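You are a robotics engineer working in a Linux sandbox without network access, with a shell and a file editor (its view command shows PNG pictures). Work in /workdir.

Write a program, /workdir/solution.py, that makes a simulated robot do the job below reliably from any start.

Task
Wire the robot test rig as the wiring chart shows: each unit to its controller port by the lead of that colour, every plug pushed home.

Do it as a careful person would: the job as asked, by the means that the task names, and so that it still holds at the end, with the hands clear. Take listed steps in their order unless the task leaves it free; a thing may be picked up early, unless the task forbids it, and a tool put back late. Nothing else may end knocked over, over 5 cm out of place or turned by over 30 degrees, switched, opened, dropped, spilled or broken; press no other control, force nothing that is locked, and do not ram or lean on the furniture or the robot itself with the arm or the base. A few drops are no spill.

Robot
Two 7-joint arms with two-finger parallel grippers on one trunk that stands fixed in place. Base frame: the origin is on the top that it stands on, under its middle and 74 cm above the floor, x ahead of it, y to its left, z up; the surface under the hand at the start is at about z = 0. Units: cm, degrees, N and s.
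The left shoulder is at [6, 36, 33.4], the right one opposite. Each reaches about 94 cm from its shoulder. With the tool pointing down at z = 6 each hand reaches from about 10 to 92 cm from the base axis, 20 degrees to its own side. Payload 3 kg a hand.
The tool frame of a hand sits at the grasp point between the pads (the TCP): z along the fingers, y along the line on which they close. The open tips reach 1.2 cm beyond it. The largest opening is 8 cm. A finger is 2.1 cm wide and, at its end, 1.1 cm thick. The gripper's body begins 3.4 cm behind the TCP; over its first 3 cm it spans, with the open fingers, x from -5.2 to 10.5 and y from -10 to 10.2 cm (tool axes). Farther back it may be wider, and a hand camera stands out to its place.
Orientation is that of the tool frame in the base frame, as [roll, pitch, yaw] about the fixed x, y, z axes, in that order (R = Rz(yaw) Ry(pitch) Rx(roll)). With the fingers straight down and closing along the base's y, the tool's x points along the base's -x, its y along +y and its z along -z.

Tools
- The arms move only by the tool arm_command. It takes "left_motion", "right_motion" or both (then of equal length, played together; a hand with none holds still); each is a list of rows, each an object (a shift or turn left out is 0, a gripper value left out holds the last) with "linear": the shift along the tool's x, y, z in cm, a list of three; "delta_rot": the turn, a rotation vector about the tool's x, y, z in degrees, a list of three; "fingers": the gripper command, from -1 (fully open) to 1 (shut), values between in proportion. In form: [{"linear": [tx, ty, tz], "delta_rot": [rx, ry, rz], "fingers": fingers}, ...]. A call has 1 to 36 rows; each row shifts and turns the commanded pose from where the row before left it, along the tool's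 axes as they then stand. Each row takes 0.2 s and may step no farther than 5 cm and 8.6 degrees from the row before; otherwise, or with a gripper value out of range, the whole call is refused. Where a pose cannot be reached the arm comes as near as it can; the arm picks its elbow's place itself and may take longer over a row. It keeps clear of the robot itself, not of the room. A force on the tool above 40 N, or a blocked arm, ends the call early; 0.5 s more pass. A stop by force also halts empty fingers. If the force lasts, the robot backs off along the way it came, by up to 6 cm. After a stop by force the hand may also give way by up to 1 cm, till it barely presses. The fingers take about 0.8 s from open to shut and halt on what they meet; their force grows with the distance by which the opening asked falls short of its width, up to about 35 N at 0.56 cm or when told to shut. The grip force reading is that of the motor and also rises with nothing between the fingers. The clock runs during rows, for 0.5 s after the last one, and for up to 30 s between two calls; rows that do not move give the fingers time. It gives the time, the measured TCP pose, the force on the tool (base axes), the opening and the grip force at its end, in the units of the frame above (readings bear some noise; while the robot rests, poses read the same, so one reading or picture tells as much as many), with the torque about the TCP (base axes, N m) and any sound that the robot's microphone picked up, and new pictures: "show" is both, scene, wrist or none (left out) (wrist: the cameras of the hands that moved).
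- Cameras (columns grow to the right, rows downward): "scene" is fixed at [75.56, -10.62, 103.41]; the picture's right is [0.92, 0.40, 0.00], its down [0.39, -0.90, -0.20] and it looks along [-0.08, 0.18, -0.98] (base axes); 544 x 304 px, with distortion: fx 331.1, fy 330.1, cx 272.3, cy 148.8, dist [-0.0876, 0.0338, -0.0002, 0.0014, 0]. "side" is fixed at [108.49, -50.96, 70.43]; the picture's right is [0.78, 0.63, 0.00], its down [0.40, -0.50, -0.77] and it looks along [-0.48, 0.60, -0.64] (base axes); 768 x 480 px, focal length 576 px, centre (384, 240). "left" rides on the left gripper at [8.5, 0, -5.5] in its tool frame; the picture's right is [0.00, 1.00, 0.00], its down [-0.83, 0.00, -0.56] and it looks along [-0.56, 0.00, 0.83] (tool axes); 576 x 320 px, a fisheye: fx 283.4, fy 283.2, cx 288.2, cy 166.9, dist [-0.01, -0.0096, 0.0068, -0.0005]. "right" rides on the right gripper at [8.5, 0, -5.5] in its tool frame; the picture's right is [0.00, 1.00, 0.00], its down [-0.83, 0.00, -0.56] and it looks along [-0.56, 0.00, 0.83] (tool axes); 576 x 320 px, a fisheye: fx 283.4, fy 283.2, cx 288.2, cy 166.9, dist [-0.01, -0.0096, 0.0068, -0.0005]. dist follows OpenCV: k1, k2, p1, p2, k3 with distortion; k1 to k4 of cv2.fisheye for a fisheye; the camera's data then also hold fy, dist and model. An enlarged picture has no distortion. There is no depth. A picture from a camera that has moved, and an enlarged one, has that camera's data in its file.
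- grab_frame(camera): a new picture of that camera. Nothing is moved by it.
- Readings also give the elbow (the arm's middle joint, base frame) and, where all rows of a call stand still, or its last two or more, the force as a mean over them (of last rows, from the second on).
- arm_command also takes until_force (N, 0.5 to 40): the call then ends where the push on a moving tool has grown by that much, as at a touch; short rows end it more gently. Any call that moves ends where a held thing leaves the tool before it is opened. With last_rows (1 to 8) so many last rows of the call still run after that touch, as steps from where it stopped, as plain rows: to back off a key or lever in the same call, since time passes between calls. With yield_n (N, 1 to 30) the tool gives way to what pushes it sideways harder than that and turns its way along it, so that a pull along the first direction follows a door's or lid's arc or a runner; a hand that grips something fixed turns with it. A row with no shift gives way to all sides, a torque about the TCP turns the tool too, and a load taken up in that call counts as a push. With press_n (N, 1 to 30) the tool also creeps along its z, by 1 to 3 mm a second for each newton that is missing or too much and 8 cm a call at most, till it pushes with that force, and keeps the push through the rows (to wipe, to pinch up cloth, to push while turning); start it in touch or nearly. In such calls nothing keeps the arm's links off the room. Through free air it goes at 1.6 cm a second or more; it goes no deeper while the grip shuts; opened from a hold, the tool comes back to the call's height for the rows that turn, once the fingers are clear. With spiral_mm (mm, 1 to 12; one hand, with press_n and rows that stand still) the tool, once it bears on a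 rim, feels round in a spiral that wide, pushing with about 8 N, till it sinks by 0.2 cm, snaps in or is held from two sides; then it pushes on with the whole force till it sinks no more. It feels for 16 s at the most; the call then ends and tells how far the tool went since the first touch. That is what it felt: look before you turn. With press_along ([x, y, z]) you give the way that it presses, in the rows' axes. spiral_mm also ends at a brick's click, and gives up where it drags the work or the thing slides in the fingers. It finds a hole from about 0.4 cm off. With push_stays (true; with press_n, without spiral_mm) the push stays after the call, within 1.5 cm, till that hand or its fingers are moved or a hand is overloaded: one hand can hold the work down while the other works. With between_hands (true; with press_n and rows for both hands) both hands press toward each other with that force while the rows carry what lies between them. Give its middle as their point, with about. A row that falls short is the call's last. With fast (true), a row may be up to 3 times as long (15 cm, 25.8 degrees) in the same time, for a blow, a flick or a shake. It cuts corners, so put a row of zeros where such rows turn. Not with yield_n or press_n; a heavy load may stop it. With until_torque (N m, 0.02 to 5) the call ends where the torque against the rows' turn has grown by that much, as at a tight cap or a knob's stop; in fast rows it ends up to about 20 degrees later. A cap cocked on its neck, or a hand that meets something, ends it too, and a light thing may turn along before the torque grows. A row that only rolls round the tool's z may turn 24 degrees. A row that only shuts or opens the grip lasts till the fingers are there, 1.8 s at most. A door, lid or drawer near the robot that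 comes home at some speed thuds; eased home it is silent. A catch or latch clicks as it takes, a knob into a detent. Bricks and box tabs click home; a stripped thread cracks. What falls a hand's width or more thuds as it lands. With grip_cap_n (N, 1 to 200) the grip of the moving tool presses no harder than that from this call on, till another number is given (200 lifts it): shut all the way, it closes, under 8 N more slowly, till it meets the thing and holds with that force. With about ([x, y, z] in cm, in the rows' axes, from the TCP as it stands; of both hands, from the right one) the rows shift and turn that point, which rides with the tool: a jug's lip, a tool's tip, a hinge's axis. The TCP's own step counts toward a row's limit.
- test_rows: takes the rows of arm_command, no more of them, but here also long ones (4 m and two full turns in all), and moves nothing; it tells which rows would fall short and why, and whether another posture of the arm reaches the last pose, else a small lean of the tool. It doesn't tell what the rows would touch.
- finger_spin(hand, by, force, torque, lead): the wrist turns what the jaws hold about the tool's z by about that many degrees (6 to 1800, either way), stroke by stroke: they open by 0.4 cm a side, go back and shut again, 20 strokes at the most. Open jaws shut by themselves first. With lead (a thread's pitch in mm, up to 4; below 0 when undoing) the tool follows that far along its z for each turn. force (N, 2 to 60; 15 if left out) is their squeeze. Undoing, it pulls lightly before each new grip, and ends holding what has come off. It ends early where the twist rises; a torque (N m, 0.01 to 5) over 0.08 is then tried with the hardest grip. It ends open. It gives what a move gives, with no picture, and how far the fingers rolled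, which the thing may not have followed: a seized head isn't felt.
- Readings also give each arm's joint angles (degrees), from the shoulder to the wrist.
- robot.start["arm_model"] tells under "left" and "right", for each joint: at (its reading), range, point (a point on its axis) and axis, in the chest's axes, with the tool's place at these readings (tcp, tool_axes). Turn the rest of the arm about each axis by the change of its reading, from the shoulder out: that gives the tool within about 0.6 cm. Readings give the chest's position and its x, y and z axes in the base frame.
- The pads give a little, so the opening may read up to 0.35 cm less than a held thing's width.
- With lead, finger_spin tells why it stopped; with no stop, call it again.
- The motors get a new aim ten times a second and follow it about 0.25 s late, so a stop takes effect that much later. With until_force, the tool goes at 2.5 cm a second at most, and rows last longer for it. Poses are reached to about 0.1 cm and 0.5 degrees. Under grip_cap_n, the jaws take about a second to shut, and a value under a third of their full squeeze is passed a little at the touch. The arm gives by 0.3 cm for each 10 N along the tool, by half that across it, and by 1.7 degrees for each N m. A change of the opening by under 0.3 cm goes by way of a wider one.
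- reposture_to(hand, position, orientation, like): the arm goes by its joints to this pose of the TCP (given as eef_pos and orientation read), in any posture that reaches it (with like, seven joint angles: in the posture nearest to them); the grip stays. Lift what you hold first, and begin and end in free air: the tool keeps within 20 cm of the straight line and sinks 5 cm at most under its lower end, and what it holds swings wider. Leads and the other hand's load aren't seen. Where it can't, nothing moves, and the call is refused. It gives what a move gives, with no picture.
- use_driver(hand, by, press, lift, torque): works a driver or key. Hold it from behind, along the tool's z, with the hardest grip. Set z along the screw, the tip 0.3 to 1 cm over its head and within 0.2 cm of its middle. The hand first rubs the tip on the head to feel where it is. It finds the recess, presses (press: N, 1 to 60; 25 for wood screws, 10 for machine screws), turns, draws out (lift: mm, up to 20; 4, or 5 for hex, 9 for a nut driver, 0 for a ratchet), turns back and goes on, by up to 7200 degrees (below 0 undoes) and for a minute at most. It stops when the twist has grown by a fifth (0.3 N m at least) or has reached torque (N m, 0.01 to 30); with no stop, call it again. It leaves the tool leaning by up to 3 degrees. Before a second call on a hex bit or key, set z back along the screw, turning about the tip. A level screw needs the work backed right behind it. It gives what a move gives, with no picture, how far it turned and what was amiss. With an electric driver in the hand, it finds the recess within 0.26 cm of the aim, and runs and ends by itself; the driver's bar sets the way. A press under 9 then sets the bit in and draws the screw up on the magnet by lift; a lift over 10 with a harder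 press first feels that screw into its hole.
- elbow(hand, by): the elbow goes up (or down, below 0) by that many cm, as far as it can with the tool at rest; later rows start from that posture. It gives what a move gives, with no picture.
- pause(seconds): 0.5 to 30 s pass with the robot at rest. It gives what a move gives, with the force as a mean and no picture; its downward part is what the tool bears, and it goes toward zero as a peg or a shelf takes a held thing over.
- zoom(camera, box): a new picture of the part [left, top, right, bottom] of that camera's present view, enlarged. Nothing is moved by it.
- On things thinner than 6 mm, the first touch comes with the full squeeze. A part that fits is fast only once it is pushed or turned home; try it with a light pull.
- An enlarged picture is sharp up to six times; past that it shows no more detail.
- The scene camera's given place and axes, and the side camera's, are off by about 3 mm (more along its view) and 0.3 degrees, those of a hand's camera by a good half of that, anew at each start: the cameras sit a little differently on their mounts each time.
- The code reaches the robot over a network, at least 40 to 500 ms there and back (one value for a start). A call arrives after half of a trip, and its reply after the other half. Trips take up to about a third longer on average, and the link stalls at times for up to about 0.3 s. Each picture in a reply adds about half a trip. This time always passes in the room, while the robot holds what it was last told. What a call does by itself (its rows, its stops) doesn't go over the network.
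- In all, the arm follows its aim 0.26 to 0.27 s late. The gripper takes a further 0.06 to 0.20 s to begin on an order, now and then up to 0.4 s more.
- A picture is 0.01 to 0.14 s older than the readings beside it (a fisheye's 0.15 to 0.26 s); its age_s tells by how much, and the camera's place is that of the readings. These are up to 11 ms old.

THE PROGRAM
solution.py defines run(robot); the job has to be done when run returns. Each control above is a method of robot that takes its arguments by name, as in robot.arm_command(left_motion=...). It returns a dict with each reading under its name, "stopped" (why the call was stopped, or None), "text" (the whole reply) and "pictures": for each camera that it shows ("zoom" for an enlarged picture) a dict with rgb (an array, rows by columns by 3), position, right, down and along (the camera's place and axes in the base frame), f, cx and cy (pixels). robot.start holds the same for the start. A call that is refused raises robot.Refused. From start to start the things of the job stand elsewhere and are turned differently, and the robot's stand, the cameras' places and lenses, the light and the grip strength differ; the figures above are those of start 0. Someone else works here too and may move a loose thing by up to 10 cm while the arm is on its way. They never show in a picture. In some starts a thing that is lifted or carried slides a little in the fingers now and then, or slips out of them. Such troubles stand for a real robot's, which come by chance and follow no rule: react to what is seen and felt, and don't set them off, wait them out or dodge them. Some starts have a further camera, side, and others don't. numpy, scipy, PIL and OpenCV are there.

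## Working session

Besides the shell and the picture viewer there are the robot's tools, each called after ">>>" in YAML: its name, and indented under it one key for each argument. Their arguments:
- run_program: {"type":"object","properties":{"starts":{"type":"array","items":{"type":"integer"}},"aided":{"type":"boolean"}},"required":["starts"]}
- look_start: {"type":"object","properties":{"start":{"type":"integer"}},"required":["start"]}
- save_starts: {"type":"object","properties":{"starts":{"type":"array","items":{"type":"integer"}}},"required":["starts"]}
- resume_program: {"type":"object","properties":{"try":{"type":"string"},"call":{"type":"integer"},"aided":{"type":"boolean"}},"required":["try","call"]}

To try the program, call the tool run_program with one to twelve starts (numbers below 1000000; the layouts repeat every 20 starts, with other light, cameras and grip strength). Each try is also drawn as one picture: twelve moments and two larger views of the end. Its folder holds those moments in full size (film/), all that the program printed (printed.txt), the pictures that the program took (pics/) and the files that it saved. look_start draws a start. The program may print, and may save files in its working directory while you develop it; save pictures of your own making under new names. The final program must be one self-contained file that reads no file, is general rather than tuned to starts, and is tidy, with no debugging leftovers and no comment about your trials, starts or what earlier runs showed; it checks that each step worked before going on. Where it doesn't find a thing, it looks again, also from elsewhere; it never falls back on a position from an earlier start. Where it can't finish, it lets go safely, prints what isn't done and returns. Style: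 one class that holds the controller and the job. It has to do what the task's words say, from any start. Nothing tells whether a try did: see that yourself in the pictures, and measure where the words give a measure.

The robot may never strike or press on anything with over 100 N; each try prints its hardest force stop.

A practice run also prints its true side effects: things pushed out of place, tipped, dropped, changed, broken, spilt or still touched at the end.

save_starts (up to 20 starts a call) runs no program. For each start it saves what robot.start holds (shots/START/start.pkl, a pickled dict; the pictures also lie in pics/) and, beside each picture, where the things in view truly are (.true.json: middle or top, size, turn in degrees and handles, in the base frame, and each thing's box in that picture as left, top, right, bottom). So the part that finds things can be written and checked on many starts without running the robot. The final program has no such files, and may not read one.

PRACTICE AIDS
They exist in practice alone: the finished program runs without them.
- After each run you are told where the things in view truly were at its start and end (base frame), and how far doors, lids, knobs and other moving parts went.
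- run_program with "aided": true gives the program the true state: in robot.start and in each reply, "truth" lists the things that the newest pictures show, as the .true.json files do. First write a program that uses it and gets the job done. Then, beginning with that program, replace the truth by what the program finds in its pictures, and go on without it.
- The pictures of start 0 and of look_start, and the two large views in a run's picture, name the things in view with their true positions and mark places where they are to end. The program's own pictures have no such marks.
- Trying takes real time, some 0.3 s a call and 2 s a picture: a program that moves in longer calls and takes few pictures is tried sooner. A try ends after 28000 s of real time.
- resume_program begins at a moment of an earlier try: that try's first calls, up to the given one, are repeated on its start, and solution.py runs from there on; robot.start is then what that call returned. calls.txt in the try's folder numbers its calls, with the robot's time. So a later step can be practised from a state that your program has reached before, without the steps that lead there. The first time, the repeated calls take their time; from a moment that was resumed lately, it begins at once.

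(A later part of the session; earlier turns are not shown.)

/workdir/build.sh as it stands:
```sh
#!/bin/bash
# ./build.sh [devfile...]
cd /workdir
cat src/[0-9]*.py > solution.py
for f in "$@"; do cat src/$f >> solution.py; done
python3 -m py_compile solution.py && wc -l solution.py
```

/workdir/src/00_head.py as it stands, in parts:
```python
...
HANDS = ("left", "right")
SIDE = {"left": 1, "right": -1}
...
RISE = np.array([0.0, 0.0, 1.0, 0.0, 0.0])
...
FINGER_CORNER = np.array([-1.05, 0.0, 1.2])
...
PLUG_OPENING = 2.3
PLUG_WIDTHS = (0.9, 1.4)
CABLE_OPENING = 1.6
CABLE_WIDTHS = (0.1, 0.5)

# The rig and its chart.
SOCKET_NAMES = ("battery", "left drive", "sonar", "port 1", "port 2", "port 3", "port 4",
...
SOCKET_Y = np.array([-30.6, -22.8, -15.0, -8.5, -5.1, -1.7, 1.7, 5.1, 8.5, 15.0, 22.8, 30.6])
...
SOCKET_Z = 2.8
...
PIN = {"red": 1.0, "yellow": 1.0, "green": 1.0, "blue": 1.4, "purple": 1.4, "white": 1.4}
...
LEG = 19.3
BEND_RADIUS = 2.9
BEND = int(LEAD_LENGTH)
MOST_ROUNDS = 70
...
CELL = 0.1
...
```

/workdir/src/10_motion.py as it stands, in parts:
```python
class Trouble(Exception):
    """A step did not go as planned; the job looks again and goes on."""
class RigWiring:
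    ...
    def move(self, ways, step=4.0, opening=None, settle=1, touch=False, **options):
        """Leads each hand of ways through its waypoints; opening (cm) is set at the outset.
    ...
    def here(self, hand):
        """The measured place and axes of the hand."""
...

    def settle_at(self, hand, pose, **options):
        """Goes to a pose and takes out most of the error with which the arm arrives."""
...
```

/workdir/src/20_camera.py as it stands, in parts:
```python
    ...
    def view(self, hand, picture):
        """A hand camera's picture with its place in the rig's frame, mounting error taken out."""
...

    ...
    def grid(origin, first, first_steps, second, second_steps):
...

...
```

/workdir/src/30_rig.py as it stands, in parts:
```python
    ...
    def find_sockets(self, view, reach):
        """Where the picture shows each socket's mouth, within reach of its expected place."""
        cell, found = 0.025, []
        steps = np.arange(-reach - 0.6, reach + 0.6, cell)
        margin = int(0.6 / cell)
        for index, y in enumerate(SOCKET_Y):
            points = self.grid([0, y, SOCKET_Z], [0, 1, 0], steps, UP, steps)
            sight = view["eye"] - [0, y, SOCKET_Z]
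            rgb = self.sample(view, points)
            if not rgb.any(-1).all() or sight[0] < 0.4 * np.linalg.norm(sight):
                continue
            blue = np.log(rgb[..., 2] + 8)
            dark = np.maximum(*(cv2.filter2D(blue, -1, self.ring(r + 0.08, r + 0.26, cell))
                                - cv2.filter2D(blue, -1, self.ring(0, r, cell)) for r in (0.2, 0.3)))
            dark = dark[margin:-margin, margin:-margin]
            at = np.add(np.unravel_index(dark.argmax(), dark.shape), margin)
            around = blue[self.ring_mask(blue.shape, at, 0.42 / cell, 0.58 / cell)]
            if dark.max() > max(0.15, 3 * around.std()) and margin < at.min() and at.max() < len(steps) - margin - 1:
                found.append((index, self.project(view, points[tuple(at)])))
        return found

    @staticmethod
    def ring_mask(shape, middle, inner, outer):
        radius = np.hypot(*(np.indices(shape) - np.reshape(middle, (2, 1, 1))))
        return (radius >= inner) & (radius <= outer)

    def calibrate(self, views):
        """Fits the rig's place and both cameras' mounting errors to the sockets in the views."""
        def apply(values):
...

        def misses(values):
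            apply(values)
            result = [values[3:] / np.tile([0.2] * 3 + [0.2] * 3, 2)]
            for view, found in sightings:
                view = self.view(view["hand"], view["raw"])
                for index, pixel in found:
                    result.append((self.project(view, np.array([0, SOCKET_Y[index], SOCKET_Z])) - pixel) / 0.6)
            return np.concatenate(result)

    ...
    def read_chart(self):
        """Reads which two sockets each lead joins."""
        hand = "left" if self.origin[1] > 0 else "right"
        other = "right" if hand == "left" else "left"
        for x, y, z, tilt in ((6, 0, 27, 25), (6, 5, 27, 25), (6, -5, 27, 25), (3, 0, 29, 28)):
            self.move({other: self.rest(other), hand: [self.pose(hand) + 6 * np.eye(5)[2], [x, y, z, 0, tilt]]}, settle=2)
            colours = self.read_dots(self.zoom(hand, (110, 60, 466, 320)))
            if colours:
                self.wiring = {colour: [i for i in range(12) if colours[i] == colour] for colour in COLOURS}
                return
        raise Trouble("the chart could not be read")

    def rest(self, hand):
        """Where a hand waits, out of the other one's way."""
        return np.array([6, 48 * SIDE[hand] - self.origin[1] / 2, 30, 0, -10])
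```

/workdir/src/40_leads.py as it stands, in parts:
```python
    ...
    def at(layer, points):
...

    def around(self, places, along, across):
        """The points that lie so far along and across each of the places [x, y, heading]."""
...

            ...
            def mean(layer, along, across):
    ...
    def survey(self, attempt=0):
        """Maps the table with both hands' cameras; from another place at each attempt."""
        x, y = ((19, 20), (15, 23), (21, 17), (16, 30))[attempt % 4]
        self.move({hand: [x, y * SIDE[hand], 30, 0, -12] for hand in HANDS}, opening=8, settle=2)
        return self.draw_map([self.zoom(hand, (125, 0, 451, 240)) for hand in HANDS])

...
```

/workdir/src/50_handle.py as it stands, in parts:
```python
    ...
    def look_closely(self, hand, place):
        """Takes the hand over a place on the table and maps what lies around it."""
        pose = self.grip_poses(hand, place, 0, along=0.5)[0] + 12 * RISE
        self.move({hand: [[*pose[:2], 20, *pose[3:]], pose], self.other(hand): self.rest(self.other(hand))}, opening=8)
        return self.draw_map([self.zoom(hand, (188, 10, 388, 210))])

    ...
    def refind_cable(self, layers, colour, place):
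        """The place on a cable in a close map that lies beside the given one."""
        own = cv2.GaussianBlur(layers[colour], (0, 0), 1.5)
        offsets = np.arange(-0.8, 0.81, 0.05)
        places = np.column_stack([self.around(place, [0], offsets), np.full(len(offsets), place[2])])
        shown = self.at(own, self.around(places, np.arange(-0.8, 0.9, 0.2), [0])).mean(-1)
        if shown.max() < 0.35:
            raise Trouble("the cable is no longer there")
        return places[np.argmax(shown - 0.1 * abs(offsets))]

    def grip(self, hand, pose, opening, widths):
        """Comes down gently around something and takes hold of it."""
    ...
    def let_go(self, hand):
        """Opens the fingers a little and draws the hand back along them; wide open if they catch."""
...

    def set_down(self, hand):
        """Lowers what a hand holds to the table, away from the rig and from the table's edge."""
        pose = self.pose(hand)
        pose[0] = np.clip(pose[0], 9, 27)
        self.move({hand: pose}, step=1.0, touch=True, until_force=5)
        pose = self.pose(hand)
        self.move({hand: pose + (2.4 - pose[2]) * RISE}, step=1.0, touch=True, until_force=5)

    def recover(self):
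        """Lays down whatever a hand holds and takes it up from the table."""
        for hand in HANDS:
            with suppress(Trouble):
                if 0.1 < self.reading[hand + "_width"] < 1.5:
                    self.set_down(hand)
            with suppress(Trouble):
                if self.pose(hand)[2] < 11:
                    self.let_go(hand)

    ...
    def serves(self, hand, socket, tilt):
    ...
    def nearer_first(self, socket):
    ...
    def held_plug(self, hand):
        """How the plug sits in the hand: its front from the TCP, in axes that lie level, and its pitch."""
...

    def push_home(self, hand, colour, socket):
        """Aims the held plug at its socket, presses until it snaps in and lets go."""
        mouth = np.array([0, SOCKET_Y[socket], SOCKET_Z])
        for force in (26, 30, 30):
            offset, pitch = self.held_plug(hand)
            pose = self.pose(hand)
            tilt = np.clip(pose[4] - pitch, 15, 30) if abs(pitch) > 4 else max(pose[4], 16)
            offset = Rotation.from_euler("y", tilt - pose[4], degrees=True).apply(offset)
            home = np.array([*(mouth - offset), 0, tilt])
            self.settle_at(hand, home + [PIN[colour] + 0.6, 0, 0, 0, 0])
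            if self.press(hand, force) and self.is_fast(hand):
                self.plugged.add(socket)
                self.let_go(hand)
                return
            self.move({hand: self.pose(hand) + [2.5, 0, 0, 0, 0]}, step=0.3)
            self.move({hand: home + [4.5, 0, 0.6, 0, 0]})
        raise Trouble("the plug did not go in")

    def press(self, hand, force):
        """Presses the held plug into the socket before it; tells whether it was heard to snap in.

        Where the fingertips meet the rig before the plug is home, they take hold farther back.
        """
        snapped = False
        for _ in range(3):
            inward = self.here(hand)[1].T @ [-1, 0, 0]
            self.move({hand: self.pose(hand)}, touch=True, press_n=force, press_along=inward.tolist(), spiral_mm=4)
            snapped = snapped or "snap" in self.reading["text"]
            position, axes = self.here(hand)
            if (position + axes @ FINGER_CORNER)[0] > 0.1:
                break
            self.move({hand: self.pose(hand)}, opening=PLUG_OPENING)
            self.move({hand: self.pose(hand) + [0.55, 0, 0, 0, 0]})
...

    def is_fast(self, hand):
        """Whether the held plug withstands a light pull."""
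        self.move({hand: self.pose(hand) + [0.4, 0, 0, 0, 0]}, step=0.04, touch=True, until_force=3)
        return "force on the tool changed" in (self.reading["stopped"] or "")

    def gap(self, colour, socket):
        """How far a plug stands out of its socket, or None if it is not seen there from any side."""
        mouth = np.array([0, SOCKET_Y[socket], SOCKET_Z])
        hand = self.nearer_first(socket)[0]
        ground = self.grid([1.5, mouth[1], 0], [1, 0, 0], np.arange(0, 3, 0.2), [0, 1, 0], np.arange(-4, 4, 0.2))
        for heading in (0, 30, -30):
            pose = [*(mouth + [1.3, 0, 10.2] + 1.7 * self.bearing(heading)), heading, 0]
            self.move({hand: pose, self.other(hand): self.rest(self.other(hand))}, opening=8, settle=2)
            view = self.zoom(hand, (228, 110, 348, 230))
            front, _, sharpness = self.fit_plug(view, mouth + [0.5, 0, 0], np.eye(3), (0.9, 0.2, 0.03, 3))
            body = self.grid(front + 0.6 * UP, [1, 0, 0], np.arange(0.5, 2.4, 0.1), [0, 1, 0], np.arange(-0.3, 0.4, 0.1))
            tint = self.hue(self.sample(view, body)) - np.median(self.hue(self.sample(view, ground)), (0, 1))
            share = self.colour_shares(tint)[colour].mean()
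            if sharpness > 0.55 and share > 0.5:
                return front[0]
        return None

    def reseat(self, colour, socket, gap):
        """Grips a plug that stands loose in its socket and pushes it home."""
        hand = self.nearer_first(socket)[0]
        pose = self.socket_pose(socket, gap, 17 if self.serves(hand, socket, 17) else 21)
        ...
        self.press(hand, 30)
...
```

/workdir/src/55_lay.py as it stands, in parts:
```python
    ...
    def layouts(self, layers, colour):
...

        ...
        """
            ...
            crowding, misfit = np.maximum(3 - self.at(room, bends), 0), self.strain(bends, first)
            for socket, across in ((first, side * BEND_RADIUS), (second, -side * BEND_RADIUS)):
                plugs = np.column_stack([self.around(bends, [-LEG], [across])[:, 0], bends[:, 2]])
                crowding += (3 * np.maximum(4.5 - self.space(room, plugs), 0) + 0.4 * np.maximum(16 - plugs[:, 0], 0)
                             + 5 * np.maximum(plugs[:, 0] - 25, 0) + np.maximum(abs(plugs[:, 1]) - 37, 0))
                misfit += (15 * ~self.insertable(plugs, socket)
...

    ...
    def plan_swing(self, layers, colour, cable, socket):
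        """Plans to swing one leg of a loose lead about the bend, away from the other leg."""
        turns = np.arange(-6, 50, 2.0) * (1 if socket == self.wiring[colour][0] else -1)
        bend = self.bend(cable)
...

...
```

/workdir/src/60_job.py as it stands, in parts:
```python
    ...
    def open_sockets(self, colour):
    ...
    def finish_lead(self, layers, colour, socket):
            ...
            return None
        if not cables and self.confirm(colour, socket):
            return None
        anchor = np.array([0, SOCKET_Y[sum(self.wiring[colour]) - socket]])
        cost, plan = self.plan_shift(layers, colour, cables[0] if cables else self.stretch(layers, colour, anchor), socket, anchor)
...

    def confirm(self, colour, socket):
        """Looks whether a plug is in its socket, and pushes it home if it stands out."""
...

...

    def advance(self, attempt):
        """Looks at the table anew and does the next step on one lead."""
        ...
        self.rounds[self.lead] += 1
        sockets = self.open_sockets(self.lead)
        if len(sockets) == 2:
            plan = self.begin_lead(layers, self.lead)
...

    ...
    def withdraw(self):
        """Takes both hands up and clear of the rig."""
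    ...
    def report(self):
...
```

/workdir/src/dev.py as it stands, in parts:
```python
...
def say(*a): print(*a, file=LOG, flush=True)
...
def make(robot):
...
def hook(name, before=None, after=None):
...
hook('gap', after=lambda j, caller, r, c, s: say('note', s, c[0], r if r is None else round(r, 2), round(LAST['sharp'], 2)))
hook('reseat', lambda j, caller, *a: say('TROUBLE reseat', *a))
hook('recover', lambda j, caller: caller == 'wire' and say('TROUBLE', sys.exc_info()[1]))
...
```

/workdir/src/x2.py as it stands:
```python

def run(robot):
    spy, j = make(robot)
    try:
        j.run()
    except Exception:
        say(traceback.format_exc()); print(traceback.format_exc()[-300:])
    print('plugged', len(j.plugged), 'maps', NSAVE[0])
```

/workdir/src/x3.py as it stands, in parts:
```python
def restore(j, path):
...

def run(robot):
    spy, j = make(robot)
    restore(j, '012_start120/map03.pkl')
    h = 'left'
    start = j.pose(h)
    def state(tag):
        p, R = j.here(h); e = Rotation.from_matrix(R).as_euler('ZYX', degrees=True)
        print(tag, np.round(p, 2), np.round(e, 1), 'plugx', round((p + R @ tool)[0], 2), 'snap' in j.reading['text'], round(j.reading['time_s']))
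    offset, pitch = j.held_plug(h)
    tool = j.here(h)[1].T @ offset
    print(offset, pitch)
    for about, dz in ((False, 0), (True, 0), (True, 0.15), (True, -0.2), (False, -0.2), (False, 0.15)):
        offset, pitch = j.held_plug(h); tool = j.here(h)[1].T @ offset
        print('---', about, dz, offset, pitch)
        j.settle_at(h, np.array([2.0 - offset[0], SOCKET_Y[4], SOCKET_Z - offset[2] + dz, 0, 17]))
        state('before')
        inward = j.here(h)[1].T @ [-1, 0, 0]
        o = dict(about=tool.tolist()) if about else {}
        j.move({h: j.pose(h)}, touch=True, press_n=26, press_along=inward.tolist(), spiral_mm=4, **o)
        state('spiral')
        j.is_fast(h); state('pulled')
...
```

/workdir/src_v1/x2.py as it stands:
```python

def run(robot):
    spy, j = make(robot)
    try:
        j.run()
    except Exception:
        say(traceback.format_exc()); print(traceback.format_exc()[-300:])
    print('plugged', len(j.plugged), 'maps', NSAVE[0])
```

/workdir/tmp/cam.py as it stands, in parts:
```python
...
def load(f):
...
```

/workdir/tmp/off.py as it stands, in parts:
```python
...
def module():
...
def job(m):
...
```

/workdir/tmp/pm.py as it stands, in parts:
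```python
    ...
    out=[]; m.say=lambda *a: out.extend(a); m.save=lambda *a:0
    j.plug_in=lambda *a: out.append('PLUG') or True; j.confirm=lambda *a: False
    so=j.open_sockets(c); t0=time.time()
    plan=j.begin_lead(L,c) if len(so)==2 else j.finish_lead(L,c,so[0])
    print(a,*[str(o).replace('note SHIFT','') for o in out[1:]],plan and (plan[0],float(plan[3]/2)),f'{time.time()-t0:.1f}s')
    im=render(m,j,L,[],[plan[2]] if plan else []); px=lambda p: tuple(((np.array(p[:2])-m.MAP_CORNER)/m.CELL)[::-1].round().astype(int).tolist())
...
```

>>> resume_program:
  try: "012_start120"
  call: 67
  aided: true

```text
start 120: the program ran to its end; ended at 178 s after 10 calls; force stops 0; side effects: rig white lead a is still touched; picture: runs/014_start120/film.png
truly, at the start (base frame, cm): red lead middle [68.6, 10.0, 0.3]; red plug middle [58.3, 6.7, 0.7], turned 94.0 degrees; red plug middle [57.1, 12.6, 0.7], turned 87.0 degrees; yellow lead middle [64.8, -23.8, 0.3]; yellow plug middle [54.2, -19.5, 0.7], turned 58.0 degrees; yellow plug middle [57.8, -15.2, 0.7], turned 53.0 degrees; blue lead middle [61.0, 13.4, 0.4]; blue plug middle [52.5, 5.8, 0.6], turned 114.0 degrees; blue plug middle [48.6, 13.8, 0.6], turned 97.0 degrees; white lead middle [66.4, -7.0, 0.3]; white plug middle [55.1, -4.9, 0.7], turned 65.0 degrees; white plug middle [57.6, 0.4, 0.7], turned 65.0 degrees; green lead middle [67.6, 34.4, 0.3]; green plug middle [57.5, 29.6, 0.7], turned 101.0 degrees; green plug middle [56.4, 35.3, 0.7], turned 101.0 degrees; purple lead middle [65.1, -29.5, 0.4]
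truly, at the end (base frame, cm): red lead middle [68.6, 10.0, 0.3]; red plug middle [58.3, 6.7, 0.7], turned 93.0 degrees; red plug middle [57.1, 12.6, 0.7], turned 87.0 degrees; yellow lead middle [64.8, -23.8, 0.3]; yellow plug middle [54.2, -19.5, 0.7], turned 58.0 degrees; yellow plug middle [57.8, -15.2, 0.7], turned 53.0 degrees; blue lead middle [60.9, 13.1, 0.4]; blue plug middle [52.2, 5.6, 0.7], turned 111.0 degrees; blue plug middle [48.6, 13.7, 0.7], turned 100.0 degrees; white lead middle [57.2, 7.0, 1.7]; white plug middle [47.1, -3.1, 2.8], turned 91.0 degrees; white plug middle [47.1, 17.0, 2.8], turned 90.0 degrees; green lead middle [67.6, 34.4, 0.3]; green plug middle [57.5, 29.6, 0.7], turned 101.0 degrees; green plug middle [56.4, 35.3, 0.7], turned 101.0 degrees; purple lead middle [65.1, -29.5, 0.4]
[-1.27 -0.   -1.29] -0.326842126004632
now [ 1.3  -5.06  4.08] [ -0.   12.8 178.7] plugx 0.03 True 164
[[47.1, -3.1, 2.8], [47.1, 17.0, 2.8]]
pulled [ 1.3  -5.08  4.08] [  0.3  12.7 179.8] plugx 0.03 False 167
[[47.1, -3.1, 2.8], [47.1, 17.0, 2.8]]
pushed [ 1.3  -5.09  4.09] [   0.1   12.5 -179.8] plugx 0.04 False 170
[[47.1, -3.1, 2.8], [47.1, 17.0, 2.8]]
pushed [ 1.29 -5.06  4.12] [  0.3  12.3 179.7] plugx 0.03 False 175
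[[47.1, -3.1, 2.8], [47.1, 17.0, 2.8]]
pressed [ 1.28 -5.04  4.13] [  0.4  12.1 179.7] plugx 0.03 False 178
[[47.1, -3.1, 2.8], [47.1, 17.0, 2.8]]
time_s: 177.9
left_eef_pos: [47.27, -3.05, 4.13]
left_orientation: [179.7, 12.1, 0.3]
left_force: [20.0, -2.6, -4.4]
left_mean force: [19.21, -4.31, -3.73]
left_wrist_torque: [-0.08, -0.29, 0.0]
left_width: 1.12
left_finger_force: 29.8
left_joint angles: [-3.7, 48.4, 46.1, 113.0, -36.5, 46.5, -116.4]
left_elbow: [33.39, 31.93, 50.3]
right_eef_pos: [52.06, -46.89, 30.14]
right_orientation: [-179.8, -10.2, -0.1]
right_force: [0.5, -0.6, -0.2]
right_mean force: [-0.06, -0.01, -0.07]
right_wrist_torque: [-0.01, -0.01, 0.03]
right_width: 7.99
right_finger_force: 0.1
right_joint angles: [-6.8, -15.2, -7.0, 142.9, 1.1, 42.3, -194.4]
right_elbow: [5.79, -37.09, 65.9]
left joints allow a turn about t
```

```bash
cd /workdir && cat > tmp/sock.py <<'E'
from off import *
m=module(); j=job(m); on={};off={}
for f in sorted(glob.glob('runs/012_*/map*.pkl'))[::2]:
    if '123' in f or '129' in f or '133' in f: continue
    D=pickle.load(open(f,'rb'))
    for c,ss in D['wiring'].items():
        L=D['layers'][c].astype(np.float32)/255
        for s in ss:
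            v=j.at(L,j.around([0,m.SOCKET_Y[s],0],np.arange(0.2,3,.1),np.arange(-2,2.05,.1))).mean()
            (on if s in D['plugged'] else off).setdefault(c,[]).append(v)
for c in on: print(c,np.percentile(on[c],[0,5,50]).round(3),np.percentile(off[c],[50,90,95,100]).round(3))
E
python3 tmp/sock.py
```

```text
white [0.207 0.228 0.26 ] [0.    0.    0.001 0.024]
green [0.03  0.059 0.201] [0.    0.006 0.035 0.244]
purple [0.206 0.208 0.218] [0.    0.    0.    0.005]
yellow [0.038 0.135 0.275] [0.   0.   0.   0.39]
red [0.211 0.215 0.231] [0. 0. 0. 0.]
blue [0.179 0.192 0.209] [0.    0.    0.019 0.027]
```

```bash
cd /workdir && python3 - <<'E'
def sub(f,a,b):
    s=open(f).read(); assert a in s,(f,a); open(f,'w').write(s.replace(a,b))
def between(f,a,b,new):
    s=open(f).read(); i=s.index(a); k=s.index(b,i) if b else len(s); open(f,'w').write(s[:i]+new+s[k:])
H='src/50_handle.py'; J='src/60_job.py'; Y='src/55_lay.py'
sub('src/00_head.py','BEND_RADIUS = 2.9\n','HALF_SPREAD = 3.9\n')
sub('src/00_head.py','CABLE_WIDTHS = (0.1, 0.5)\n','CABLE_WIDTHS = (0.1, 0.5)\nPRESS_FORCES = (23, 27, 30)\n')
sub(Y,'side * BEND_RADIUS), (second, -side * BEND_RADIUS)','side * HALF_SPREAD), (second, -side * HALF_SPREAD)')
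sub(Y,'5 * np.maximum(plugs[:, 0] - 25, 0)','5 * np.maximum(plugs[:, 0] - 27, 0)')
sub(Y,'''about the bend, away from the other leg."""
        turns = np.arange(-6, 50, 2.0)''','''about the bend, till its plug lies free."""
        turns = np.arange(-20, 50, 2.0)''')
sub('src/30_rig.py','''        return np.array([6, 48 * SIDE[hand] - self.origin[1] / 2, 30, 0, -10])
''','''        return np.array([4, 59 * SIDE[hand] - self.origin[1], 30, 0, -10])

    def make_way(self, hand):
        """Takes the other hand out of this one's way."""
        other = self.other(hand)
        if np.linalg.norm(self.pose(other) - self.rest(other)) > 3:
            self.move({other: self.rest(other)}, opening=8)
''')
sub('src/30_rig.py','''        other = "right" if hand == "left" else "left"
''','''        self.make_way(hand)
''')
sub('src/30_rig.py','''self.move({other: self.rest(other), hand: [self.pose(hand) + 6 * np.eye(5)[2], [x, y, z, 0, tilt]]}, settle=2)''','''self.move({hand: [self.pose(hand) + 6 * RISE, [x, y, z, 0, tilt]]}, settle=2)''')
sub('src/40_leads.py','''        self.move({hand: [x, y * SIDE[hand], 30, 0, -12] for hand in HANDS}, opening=8, settle=2)
''','''        poses = {hand: [x, y * SIDE[hand], 30, 0, -12] for hand in HANDS}
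        for hand in HANDS:
            if SIDE[hand] * self.pose(hand)[1] < 10:
                self.move({hand: poses[hand]}, opening=8)
        self.move(poses, opening=8, settle=2)
''')
sub(H,'''        self.move({hand: [[*pose[:2], 20, *pose[3:]], pose], self.other(hand): self.rest(self.other(hand))}, opening=8)
''','''        self.make_way(hand)
        self.move({hand: [pose + 7 * RISE, pose]}, opening=8)
''')
sub(H,'offsets = np.arange(-0.8, 0.81, 0.05)','offsets = np.arange(-1.8, 1.81, 0.05)')
sub(H,'np.argmax(shown - 0.1 * abs(offsets))','np.argmax(shown - 0.15 * abs(offsets))')
between(H,'    def set_down(','    def recover(','''    def set_down(self, hand):
        """Lowers what a hand holds to the table, off the rig; a lead that hangs free is drawn out."""
        def go(x, y, z):
            self.move({hand: [x, y, z, *self.pose(hand)[3:]]}, step=1.0, touch=True, until_force=5)

        x, y, z = self.pose(hand)[:3]
        go(np.clip(x, 9, 27), y, z)
        if z > LEG:
            go(22, y - np.copysign(LEG, y), 3)
        go(*self.pose(hand)[:2], 2.4)

''')
between(H,'    def push_home(','    def is_fast(','''    def push_home(self, hand, colour, socket):
        """Aims the held plug at its socket, presses until it snaps in and lets go."""
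        for force in PRESS_FORCES:
            offset, pitch = self.held_plug(hand)
            pose = self.pose(hand)
            tilt = np.clip(pose[4] - pitch, 15, 30) if abs(pitch) > 4 else max(pose[4], 16)
            offset = Rotation.from_euler("y", tilt - pose[4], degrees=True).apply(offset)
            home = np.array([*(self.mouth(socket) - offset), 0, tilt])
            self.settle_at(hand, home + (PIN[colour] + 0.6) * OUT)
            if self.press(hand, socket, force, spiral_mm=4) and self.is_fast(hand):
                self.plugged.add(socket)
                self.let_go(hand)
                return
            position, axes = self.here(hand)
            if (position + axes @ FINGER_CORNER)[0] < 0.1:
                # The fingertips met the rig before the plug was home.
                self.let_go(hand)
                if self.seat(colour, socket, self.gap(colour, socket)):
                    return
                break
            self.move({hand: self.pose(hand) + 2.5 * OUT}, step=0.3)
            self.move({hand: home + 4.5 * OUT + 0.6 * RISE})
        raise Trouble("the plug did not go in")

    def press(self, hand, socket, force, **options):
        """Presses the held plug into the socket before it; tells whether it was heard to snap in."""
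        position, axes = self.here(hand)
        self.move({hand: self.pose(hand)}, touch=True, press_n=force, press_along=(-axes[0]).tolist(),
                  about=((self.mouth(socket) - position) @ axes).tolist(), **options)
        return "snap" in self.reading["text"]

''')
sub(H,'self.pose(hand) + [0.4, 0, 0, 0, 0]','self.pose(hand) + 0.4 * OUT')
sub(H,'''    @staticmethod
    def socket_pose(''','''    @staticmethod
    def mouth(socket):
        return np.array([0, SOCKET_Y[socket], SOCKET_Z])

    @staticmethod
    def socket_pose(''')
sub(H,'''        mouth = np.array([0, SOCKET_Y[socket], SOCKET_Z])
        hand = self.nearer_first(socket)[0]
''','''        mouth = self.mouth(socket)
        hand = self.nearer_first(socket)[0]
        self.make_way(hand)
''')
sub(H,'self.move({hand: pose, self.other(hand): self.rest(self.other(hand))}, opening=8, settle=2)','self.move({hand: pose}, opening=8, settle=2)')
between(H,'    def reseat(',None,'''    def seat(self, colour, socket, gap):
        """Grips a plug that stands out of its socket by gap and pushes it on; tells whether it is home."""
        hand = self.nearer_first(socket)[0]
        self.make_way(hand)
        self.plugged.discard(socket)
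        for force in PRESS_FORCES:
            if gap is None:
                return False
            pose = self.socket_pose(socket, max(gap, 0) + 0.1, 17 if self.serves(hand, socket, 17) else 21)
            self.move({hand: pose + 9 * RISE})
            self.grip(hand, pose, PLUG_OPENING, PLUG_WIDTHS)
            self.press(hand, socket, force, settle=10)
            fast = self.is_fast(hand)
            self.let_go(hand)
            gap = self.gap(colour, socket)
            if fast and gap is not None and gap < 0.2:
                self.plugged.add(socket)
                return True
        return False
''')
sub('src/00_head.py','RISE = ','OUT = np.array([1.0, 0.0, 0.0, 0.0, 0.0])\nRISE = ')
sub('src/30_rig.py','sight = view["eye"] - [0, y, SOCKET_Z]','sight = view["eye"] - self.mouth(index)')
sub('src/30_rig.py','''        for index, y in enumerate(SOCKET_Y):
            points = self.grid([0, y, SOCKET_Z],''','''        for index in range(len(SOCKET_Y)):
            points = self.grid(self.mouth(index),''')
sub('src/30_rig.py','np.array([0, SOCKET_Y[index], SOCKET_Z])','self.mouth(index)')
sub(J,'''        if not cables and self.confirm(colour, socket):
            return None
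''','')
between(J,'    def confirm(','    def advance(','''    def adopt(self, layers, colour):
        """Pushes home a plug that is seen to stand in its socket but is not yet known to be fast."""
        for socket in self.open_sockets(colour):
            front = self.around([0, SOCKET_Y[socket], 0], np.arange(0.2, 3, CELL), np.arange(-2, 2.05, CELL))
            if self.at(layers[colour], front).mean() > 0.02 and self.seat(colour, socket, self.gap(colour, socket)):
                return True
        return False

    def all_home(self):
        """Looks at every plug once more, and pushes on those that stand out farther than the rest."""
        colours = {socket: colour for colour, sockets in self.wiring.items() for socket in sockets}
        gaps = {socket: self.gap(colours[socket], socket) for socket in sorted(colours)}
        self.plugged = {socket for socket in gaps if gaps[socket] is not None}
        if len(self.plugged) < len(gaps):
            return False
        allowed = min(np.median(list(gaps.values())), 0.05) + 0.1
        return all([self.seat(colours[socket], socket, gap) for socket, gap in gaps.items() if gap > allowed])

''')
sub(J,'''        sockets = self.open_sockets(self.lead)
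''','''        if self.adopt(layers, self.lead):
            return
        sockets = self.open_sockets(self.lead)
''')
sub('src/dev.py',"hook('reseat', lambda j, caller, *a: say('TROUBLE reseat', *a))","hook('seat', after=lambda j, caller, r, *a: say('TROUBLE seat', caller, *a, r))")
sub('tmp/pm.py',"j.confirm=lambda *a: False","[setattr(j,'plan_'+nm,(lambda f,nm: lambda *a: (lambda r: out.extend([nm,round(r[0],1)]) or r)(f(*a)))(getattr(j,'plan_'+nm),nm)) for nm in ('layout','pull','swing','shift')]")
sub('tmp/pm.py',"for o in out[1:]]","for o in out]")
E
./build.sh dev.py x2.py; python3 tmp/pm.py 012_start125:{16,17,18}:red 012_start130:{14,15,16}:green 012_start129:{17,18,19}:red 012_start139:{14,15,16}:purple
```

```text
1292 solution.py
012_start125:16:red layout 9.6 ('right', 22.0) 1.4s
012_start125:17:red swing 6.6 ('right', 5.0) 0.6s
012_start125:18:red swing 15.8 ('right', 12.0) 0.7s
012_start130:14:green layout 14.3 ('left', 22.0) 1.2s
012_start130:15:green swing 5.3 ('left', 5.5) 0.6s
012_start130:16:green swing 8.7 ('left', 12.5) 0.6s
012_start129:17:red layout 11.8 ('left', 19.5) 1.0s
012_start129:18:red swing 19.0 layout 13.5 ('left', 21.5) 1.5s
012_start129:19:red layout 10.9 ('left', 21.0) 1.1s
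012_start139:14:purple layout 9.3 ('left', 21.0) 1.2s
012_start139:15:purple swing 7.3 ('left', 5.0) 0.7s
012_start139:16:purple swing 10.4 ('left', 12.0) 0.6s
```

View /workdir/tmp/m.jpg

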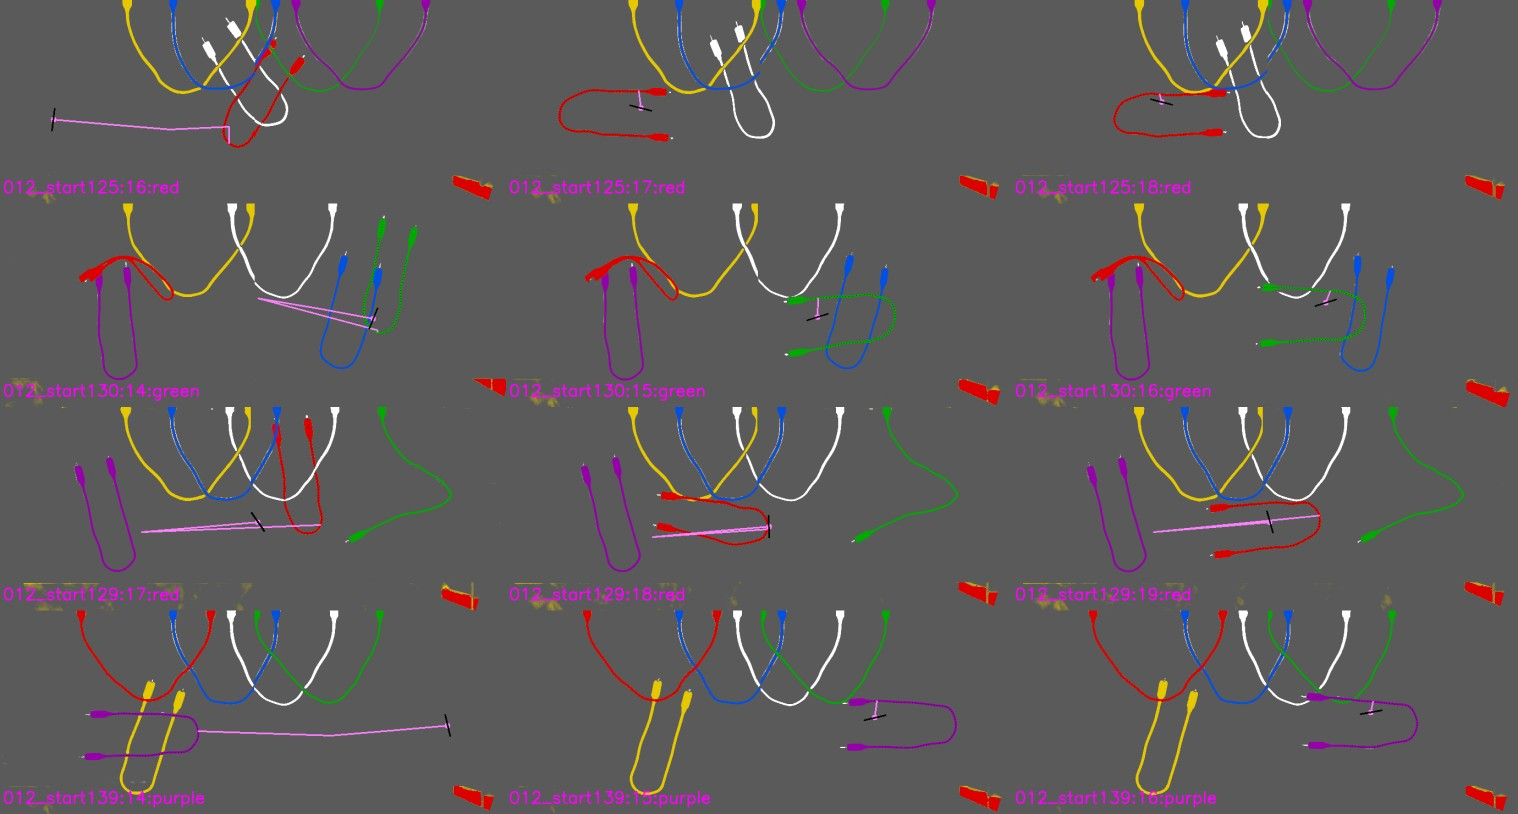

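```bash
cd /workdir && python3 - <<'E'
s=open('src/x3.py').read()
a=s.index("def run(robot)")
s=s[:a]+'''def run(robot):
    spy, j = make(robot)
    restore(j, '012_start123/map02.pkl')
    h = 'left'
    def truth(tag):
        j.robot.grab_frame(camera='left'); print(tag, [t['centre'] for t in spy.truth if t['name'] == 'white plug'], j.plugged)
    offset, pitch = j.held_plug(h); print(offset, pitch)
    j.settle_at(h, np.array([2.0 - offset[0], SOCKET_Y[9], SOCKET_Z - offset[2], 0, 17]))
    print('snap', j.press(h, 9, 9, spiral_mm=4))
    j.let_go(h); truth('half in')
    j.lead = 'white'; j.rounds['white'] = 2
    j.advance(0); truth('adopted')
    print(j.seat('white', 9, j.gap('white', 9))); truth('again')
    j.advance(0); truth('second')
    print(j.seat('white', 4, j.gap('white', 4))); truth('again')
    for _ in range(3): j.advance(0)
    for s in (1, 5):
        if s in j.plugged: print(j.seat('yellow', s, j.gap('yellow', s)))
    j.withdraw(); j.report()
'''
open('src/x5.py','w').write(s)
E
./build.sh dev.py x5.py
```

```text
1308 solution.py
```

>>> resume_program:
  try: "012_start123"
  call: 44
  aided: true

```text
start 123: the program ran to its end; ended at 456 s after 147 calls; force stops 0; side effects: none; picture: runs/015_start123/film.png
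truly, at the start (base frame, cm): red lead middle [64.6, 12.2, 0.3]; red plug middle [53.3, 11.0, 0.7], turned 81.0 degrees; red plug middle [54.2, 16.8, 0.7], turned 81.0 degrees; yellow lead middle [71.0, -12.3, 0.3]; yellow plug middle [59.7, -12.4, 0.7], turned 76.0 degrees; yellow plug middle [61.1, -6.8, 0.7], turned 76.0 degrees; blue lead middle [70.5, 28.0, 0.4]; blue plug middle [59.7, 22.4, 0.7], turned 106.0 degrees; blue plug middle [60.1, 27.2, 0.7], turned 117.0 degrees; white lead middle [60.6, 0.3, 0.3]; white plug middle [52.5, -7.9, 0.7], turned 121.0 degrees; white plug middle [49.5, -2.9, 0.7], turned 121.0 degrees; green lead middle [64.4, 34.6, 0.4]; green plug middle [53.6, 34.0, 0.6], turned 76.0 degrees; green plug middle [54.0, 39.7, 0.7], turned 77.0 degrees; purple lead middle [68.0, -24.9, 0.3]
truly, at the end (base frame, cm): red lead middle [64.6, 12.2, 0.3]; red plug middle [53.3, 11.0, 0.7], turned 81.0 degrees; red plug middle [54.2, 16.8, 0.7], turned 81.0 degrees; yellow lead middle [62.8, -13.1, 0.9]; yellow plug middle [47.3, -15.8, 2.8], turned 90.0 degrees; yellow plug middle [67.1, 1.8, 0.7], turned 1.0 degrees; blue lead middle [70.5, 28.0, 0.4]; blue plug middle [59.8, 22.3, 0.7], turned 106.0 degrees; blue plug middle [60.1, 27.2, 0.7], turned 118.0 degrees; white lead middle [57.1, 12.0, 1.6]; white plug middle [47.1, 1.9, 2.8], turned 90.0 degrees; white plug middle [47.1, 22.0, 2.8], turned 90.0 degrees; green lead middle [64.4, 34.6, 0.4]; green plug middle [53.6, 34.0, 0.6], turned 76.0 degrees; green plug middle [54.0, 39.7, 0.7], turned 77.0 degrees; purple lead middle [68.0, -24.9, 0.3]
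[-2.17  0.   -1.24] 1.2910846509393754
snap False
half in [[66.6, 2.6, 0.7], [47.5, 22.0, 2.8]] set()
adopted [[66.6, 2.6, 0.7], [47.1, 22.0, 2.8]] {9}
True
again [[66.6, 2.6, 0.7], [47.1, 22.0, 2.8]] {9}
second [[47.1, 1.9, 2.8], [47.1, 22.0, 2.8]] {9, 4}
True
again [[47.1, 1.9, 2.8], [47.1, 22.0, 2.8]] {9, 4}
True
Not done: the red lead's plug in battery, the red lead's plug in port 1, the yellow lead's plug in port 3, the green lead's plug in port 4, the green lead's plug in right drive, the blue lead's plug in sonar, the blue lead's plug in port 5, the purple lead's plug in port 6, the purple lead's plug in servo
```

```bash
cd /workdir && python3 tmp/ev.py runs/015_start123 | cut -c1-220; grep -A1 "^pressed" runs/015_start123/log.txt | grep -v "^--" | cut -c1-130,190-330
```

```text
runs/015_start123
 held-2.17,-1.24,1.3 NOSNAP0.69 snap !!seat adopt white 9 0.351434702703189 True NOSNAP0.28 !!seat run white 9 0.0033224792882497467 True
1 white second 4 [20 -5 85] held-1.38,-0.96,-2.2 snap NOSNAP0.3 !!seat run white 4 -0.0371245188159981 True
2 yellow [12 -19 -13] [13 -13 -13] layout 4 R 18 [18 -25 -35]
3 yellow [15 -5 -66] [13 -7 -81] swing 17 swing 4 R 6 [21 -9 -84]
4 yellow [20 -3 -82] [13 -7 -78] snap0.06 NOSNAP0.23 !!seat run yellow 1 -0.037041127547763564 True
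t=456 9 w 0.35 0.83; 9 w -0.0 0.83; 9 w 0.0 0.82; 9 w -0.02 0.83; 4 w -0.04 0.86; 4 w -0.01 0.87; 1 y -0.04 0.88; 1 y -0.01 0.89
pressed [0.69 0.  ] False
#3 t=124 l2 [ 2.04 14.98  4.14 -0.08 16.6 ] err[-2.13 -0.02  0.11] F[0.8, -1.3, -1.2] w1.16 {'press_n': 9, 'about': [-3.6136310851mm': 4} STOP row 2 (left hand): it sank and bears again, or is held from two sides the left tool went since the first touch: [-0.52, 0.06, 0.
pressed [0.59 0.  ] True
#20 t=154 l11 [ 1.93 14.94  3.87  0.32 15.7 ] err[-0.51 -0.01  0.18] F[21.0, -2.7, -0.5] w1.14 {'press_n': 23, 'about': [-2.193286d: snap
pressed [0.28 0.  ] False
#37 t=182 l11 [ 1.62 14.91  3.81  0.42 15.8 ] err[-0.24  0.01  0.11] F[21.5, 0.0, -1.1] w1.13 {'press_n': 23, 'about': [-1.5325162
pressed [0.18 0.  ] True
#60 t=234 l2 [ 1.53 -5.19  3.77  0.32 16.3 ] err[-1.8  -0.16  0.07] F[1.5, -0.5, -0.8] w1.15 {'press_n': 23, 'about': [-2.88183207m': 4} STOP row 2 (left hand): it sank and bears again, or is held from two sides the left tool went since the first touch: [-0.63, -0.01, 0.
pressed [0.3 0. ] False
#74 t=258 l11 [ 1.65 -5.15  3.81  0.52 16.1 ] err[-0.27  0.    0.16] F[21.6, -4.7, 0.3] w1.14 {'press_n': 23, 'about': [-1.5730289
pressed [0.06 0.  ] True
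#128 t=418 r2 [  1.41 -22.89   3.82  -0.28  16.6 ] err[-1.8  -0.11  0.03] F[2.2, 1.3, -0.1] w1.15 {'press_n': 23, 'about': [-2.718piral_mm': 4} STOP row 2 (right hand): it sank and bears again, or is held from two sides the right tool went since the first touch: [-0.77, 
pressed [0.23 0.  ] False
#141 t=442 r11 [  1.56 -22.91   3.87  -0.28  15.7 ] err[-0.33 -0.02  0.17] F[21.5, 2.8, 0.0] w1.16 {'press_n': 23, 'about': [-1.56
```

```bash
cd /workdir && ./build.sh dev.py x2.py && cp -r src src_v5
```

```text
1292 solution.py
```

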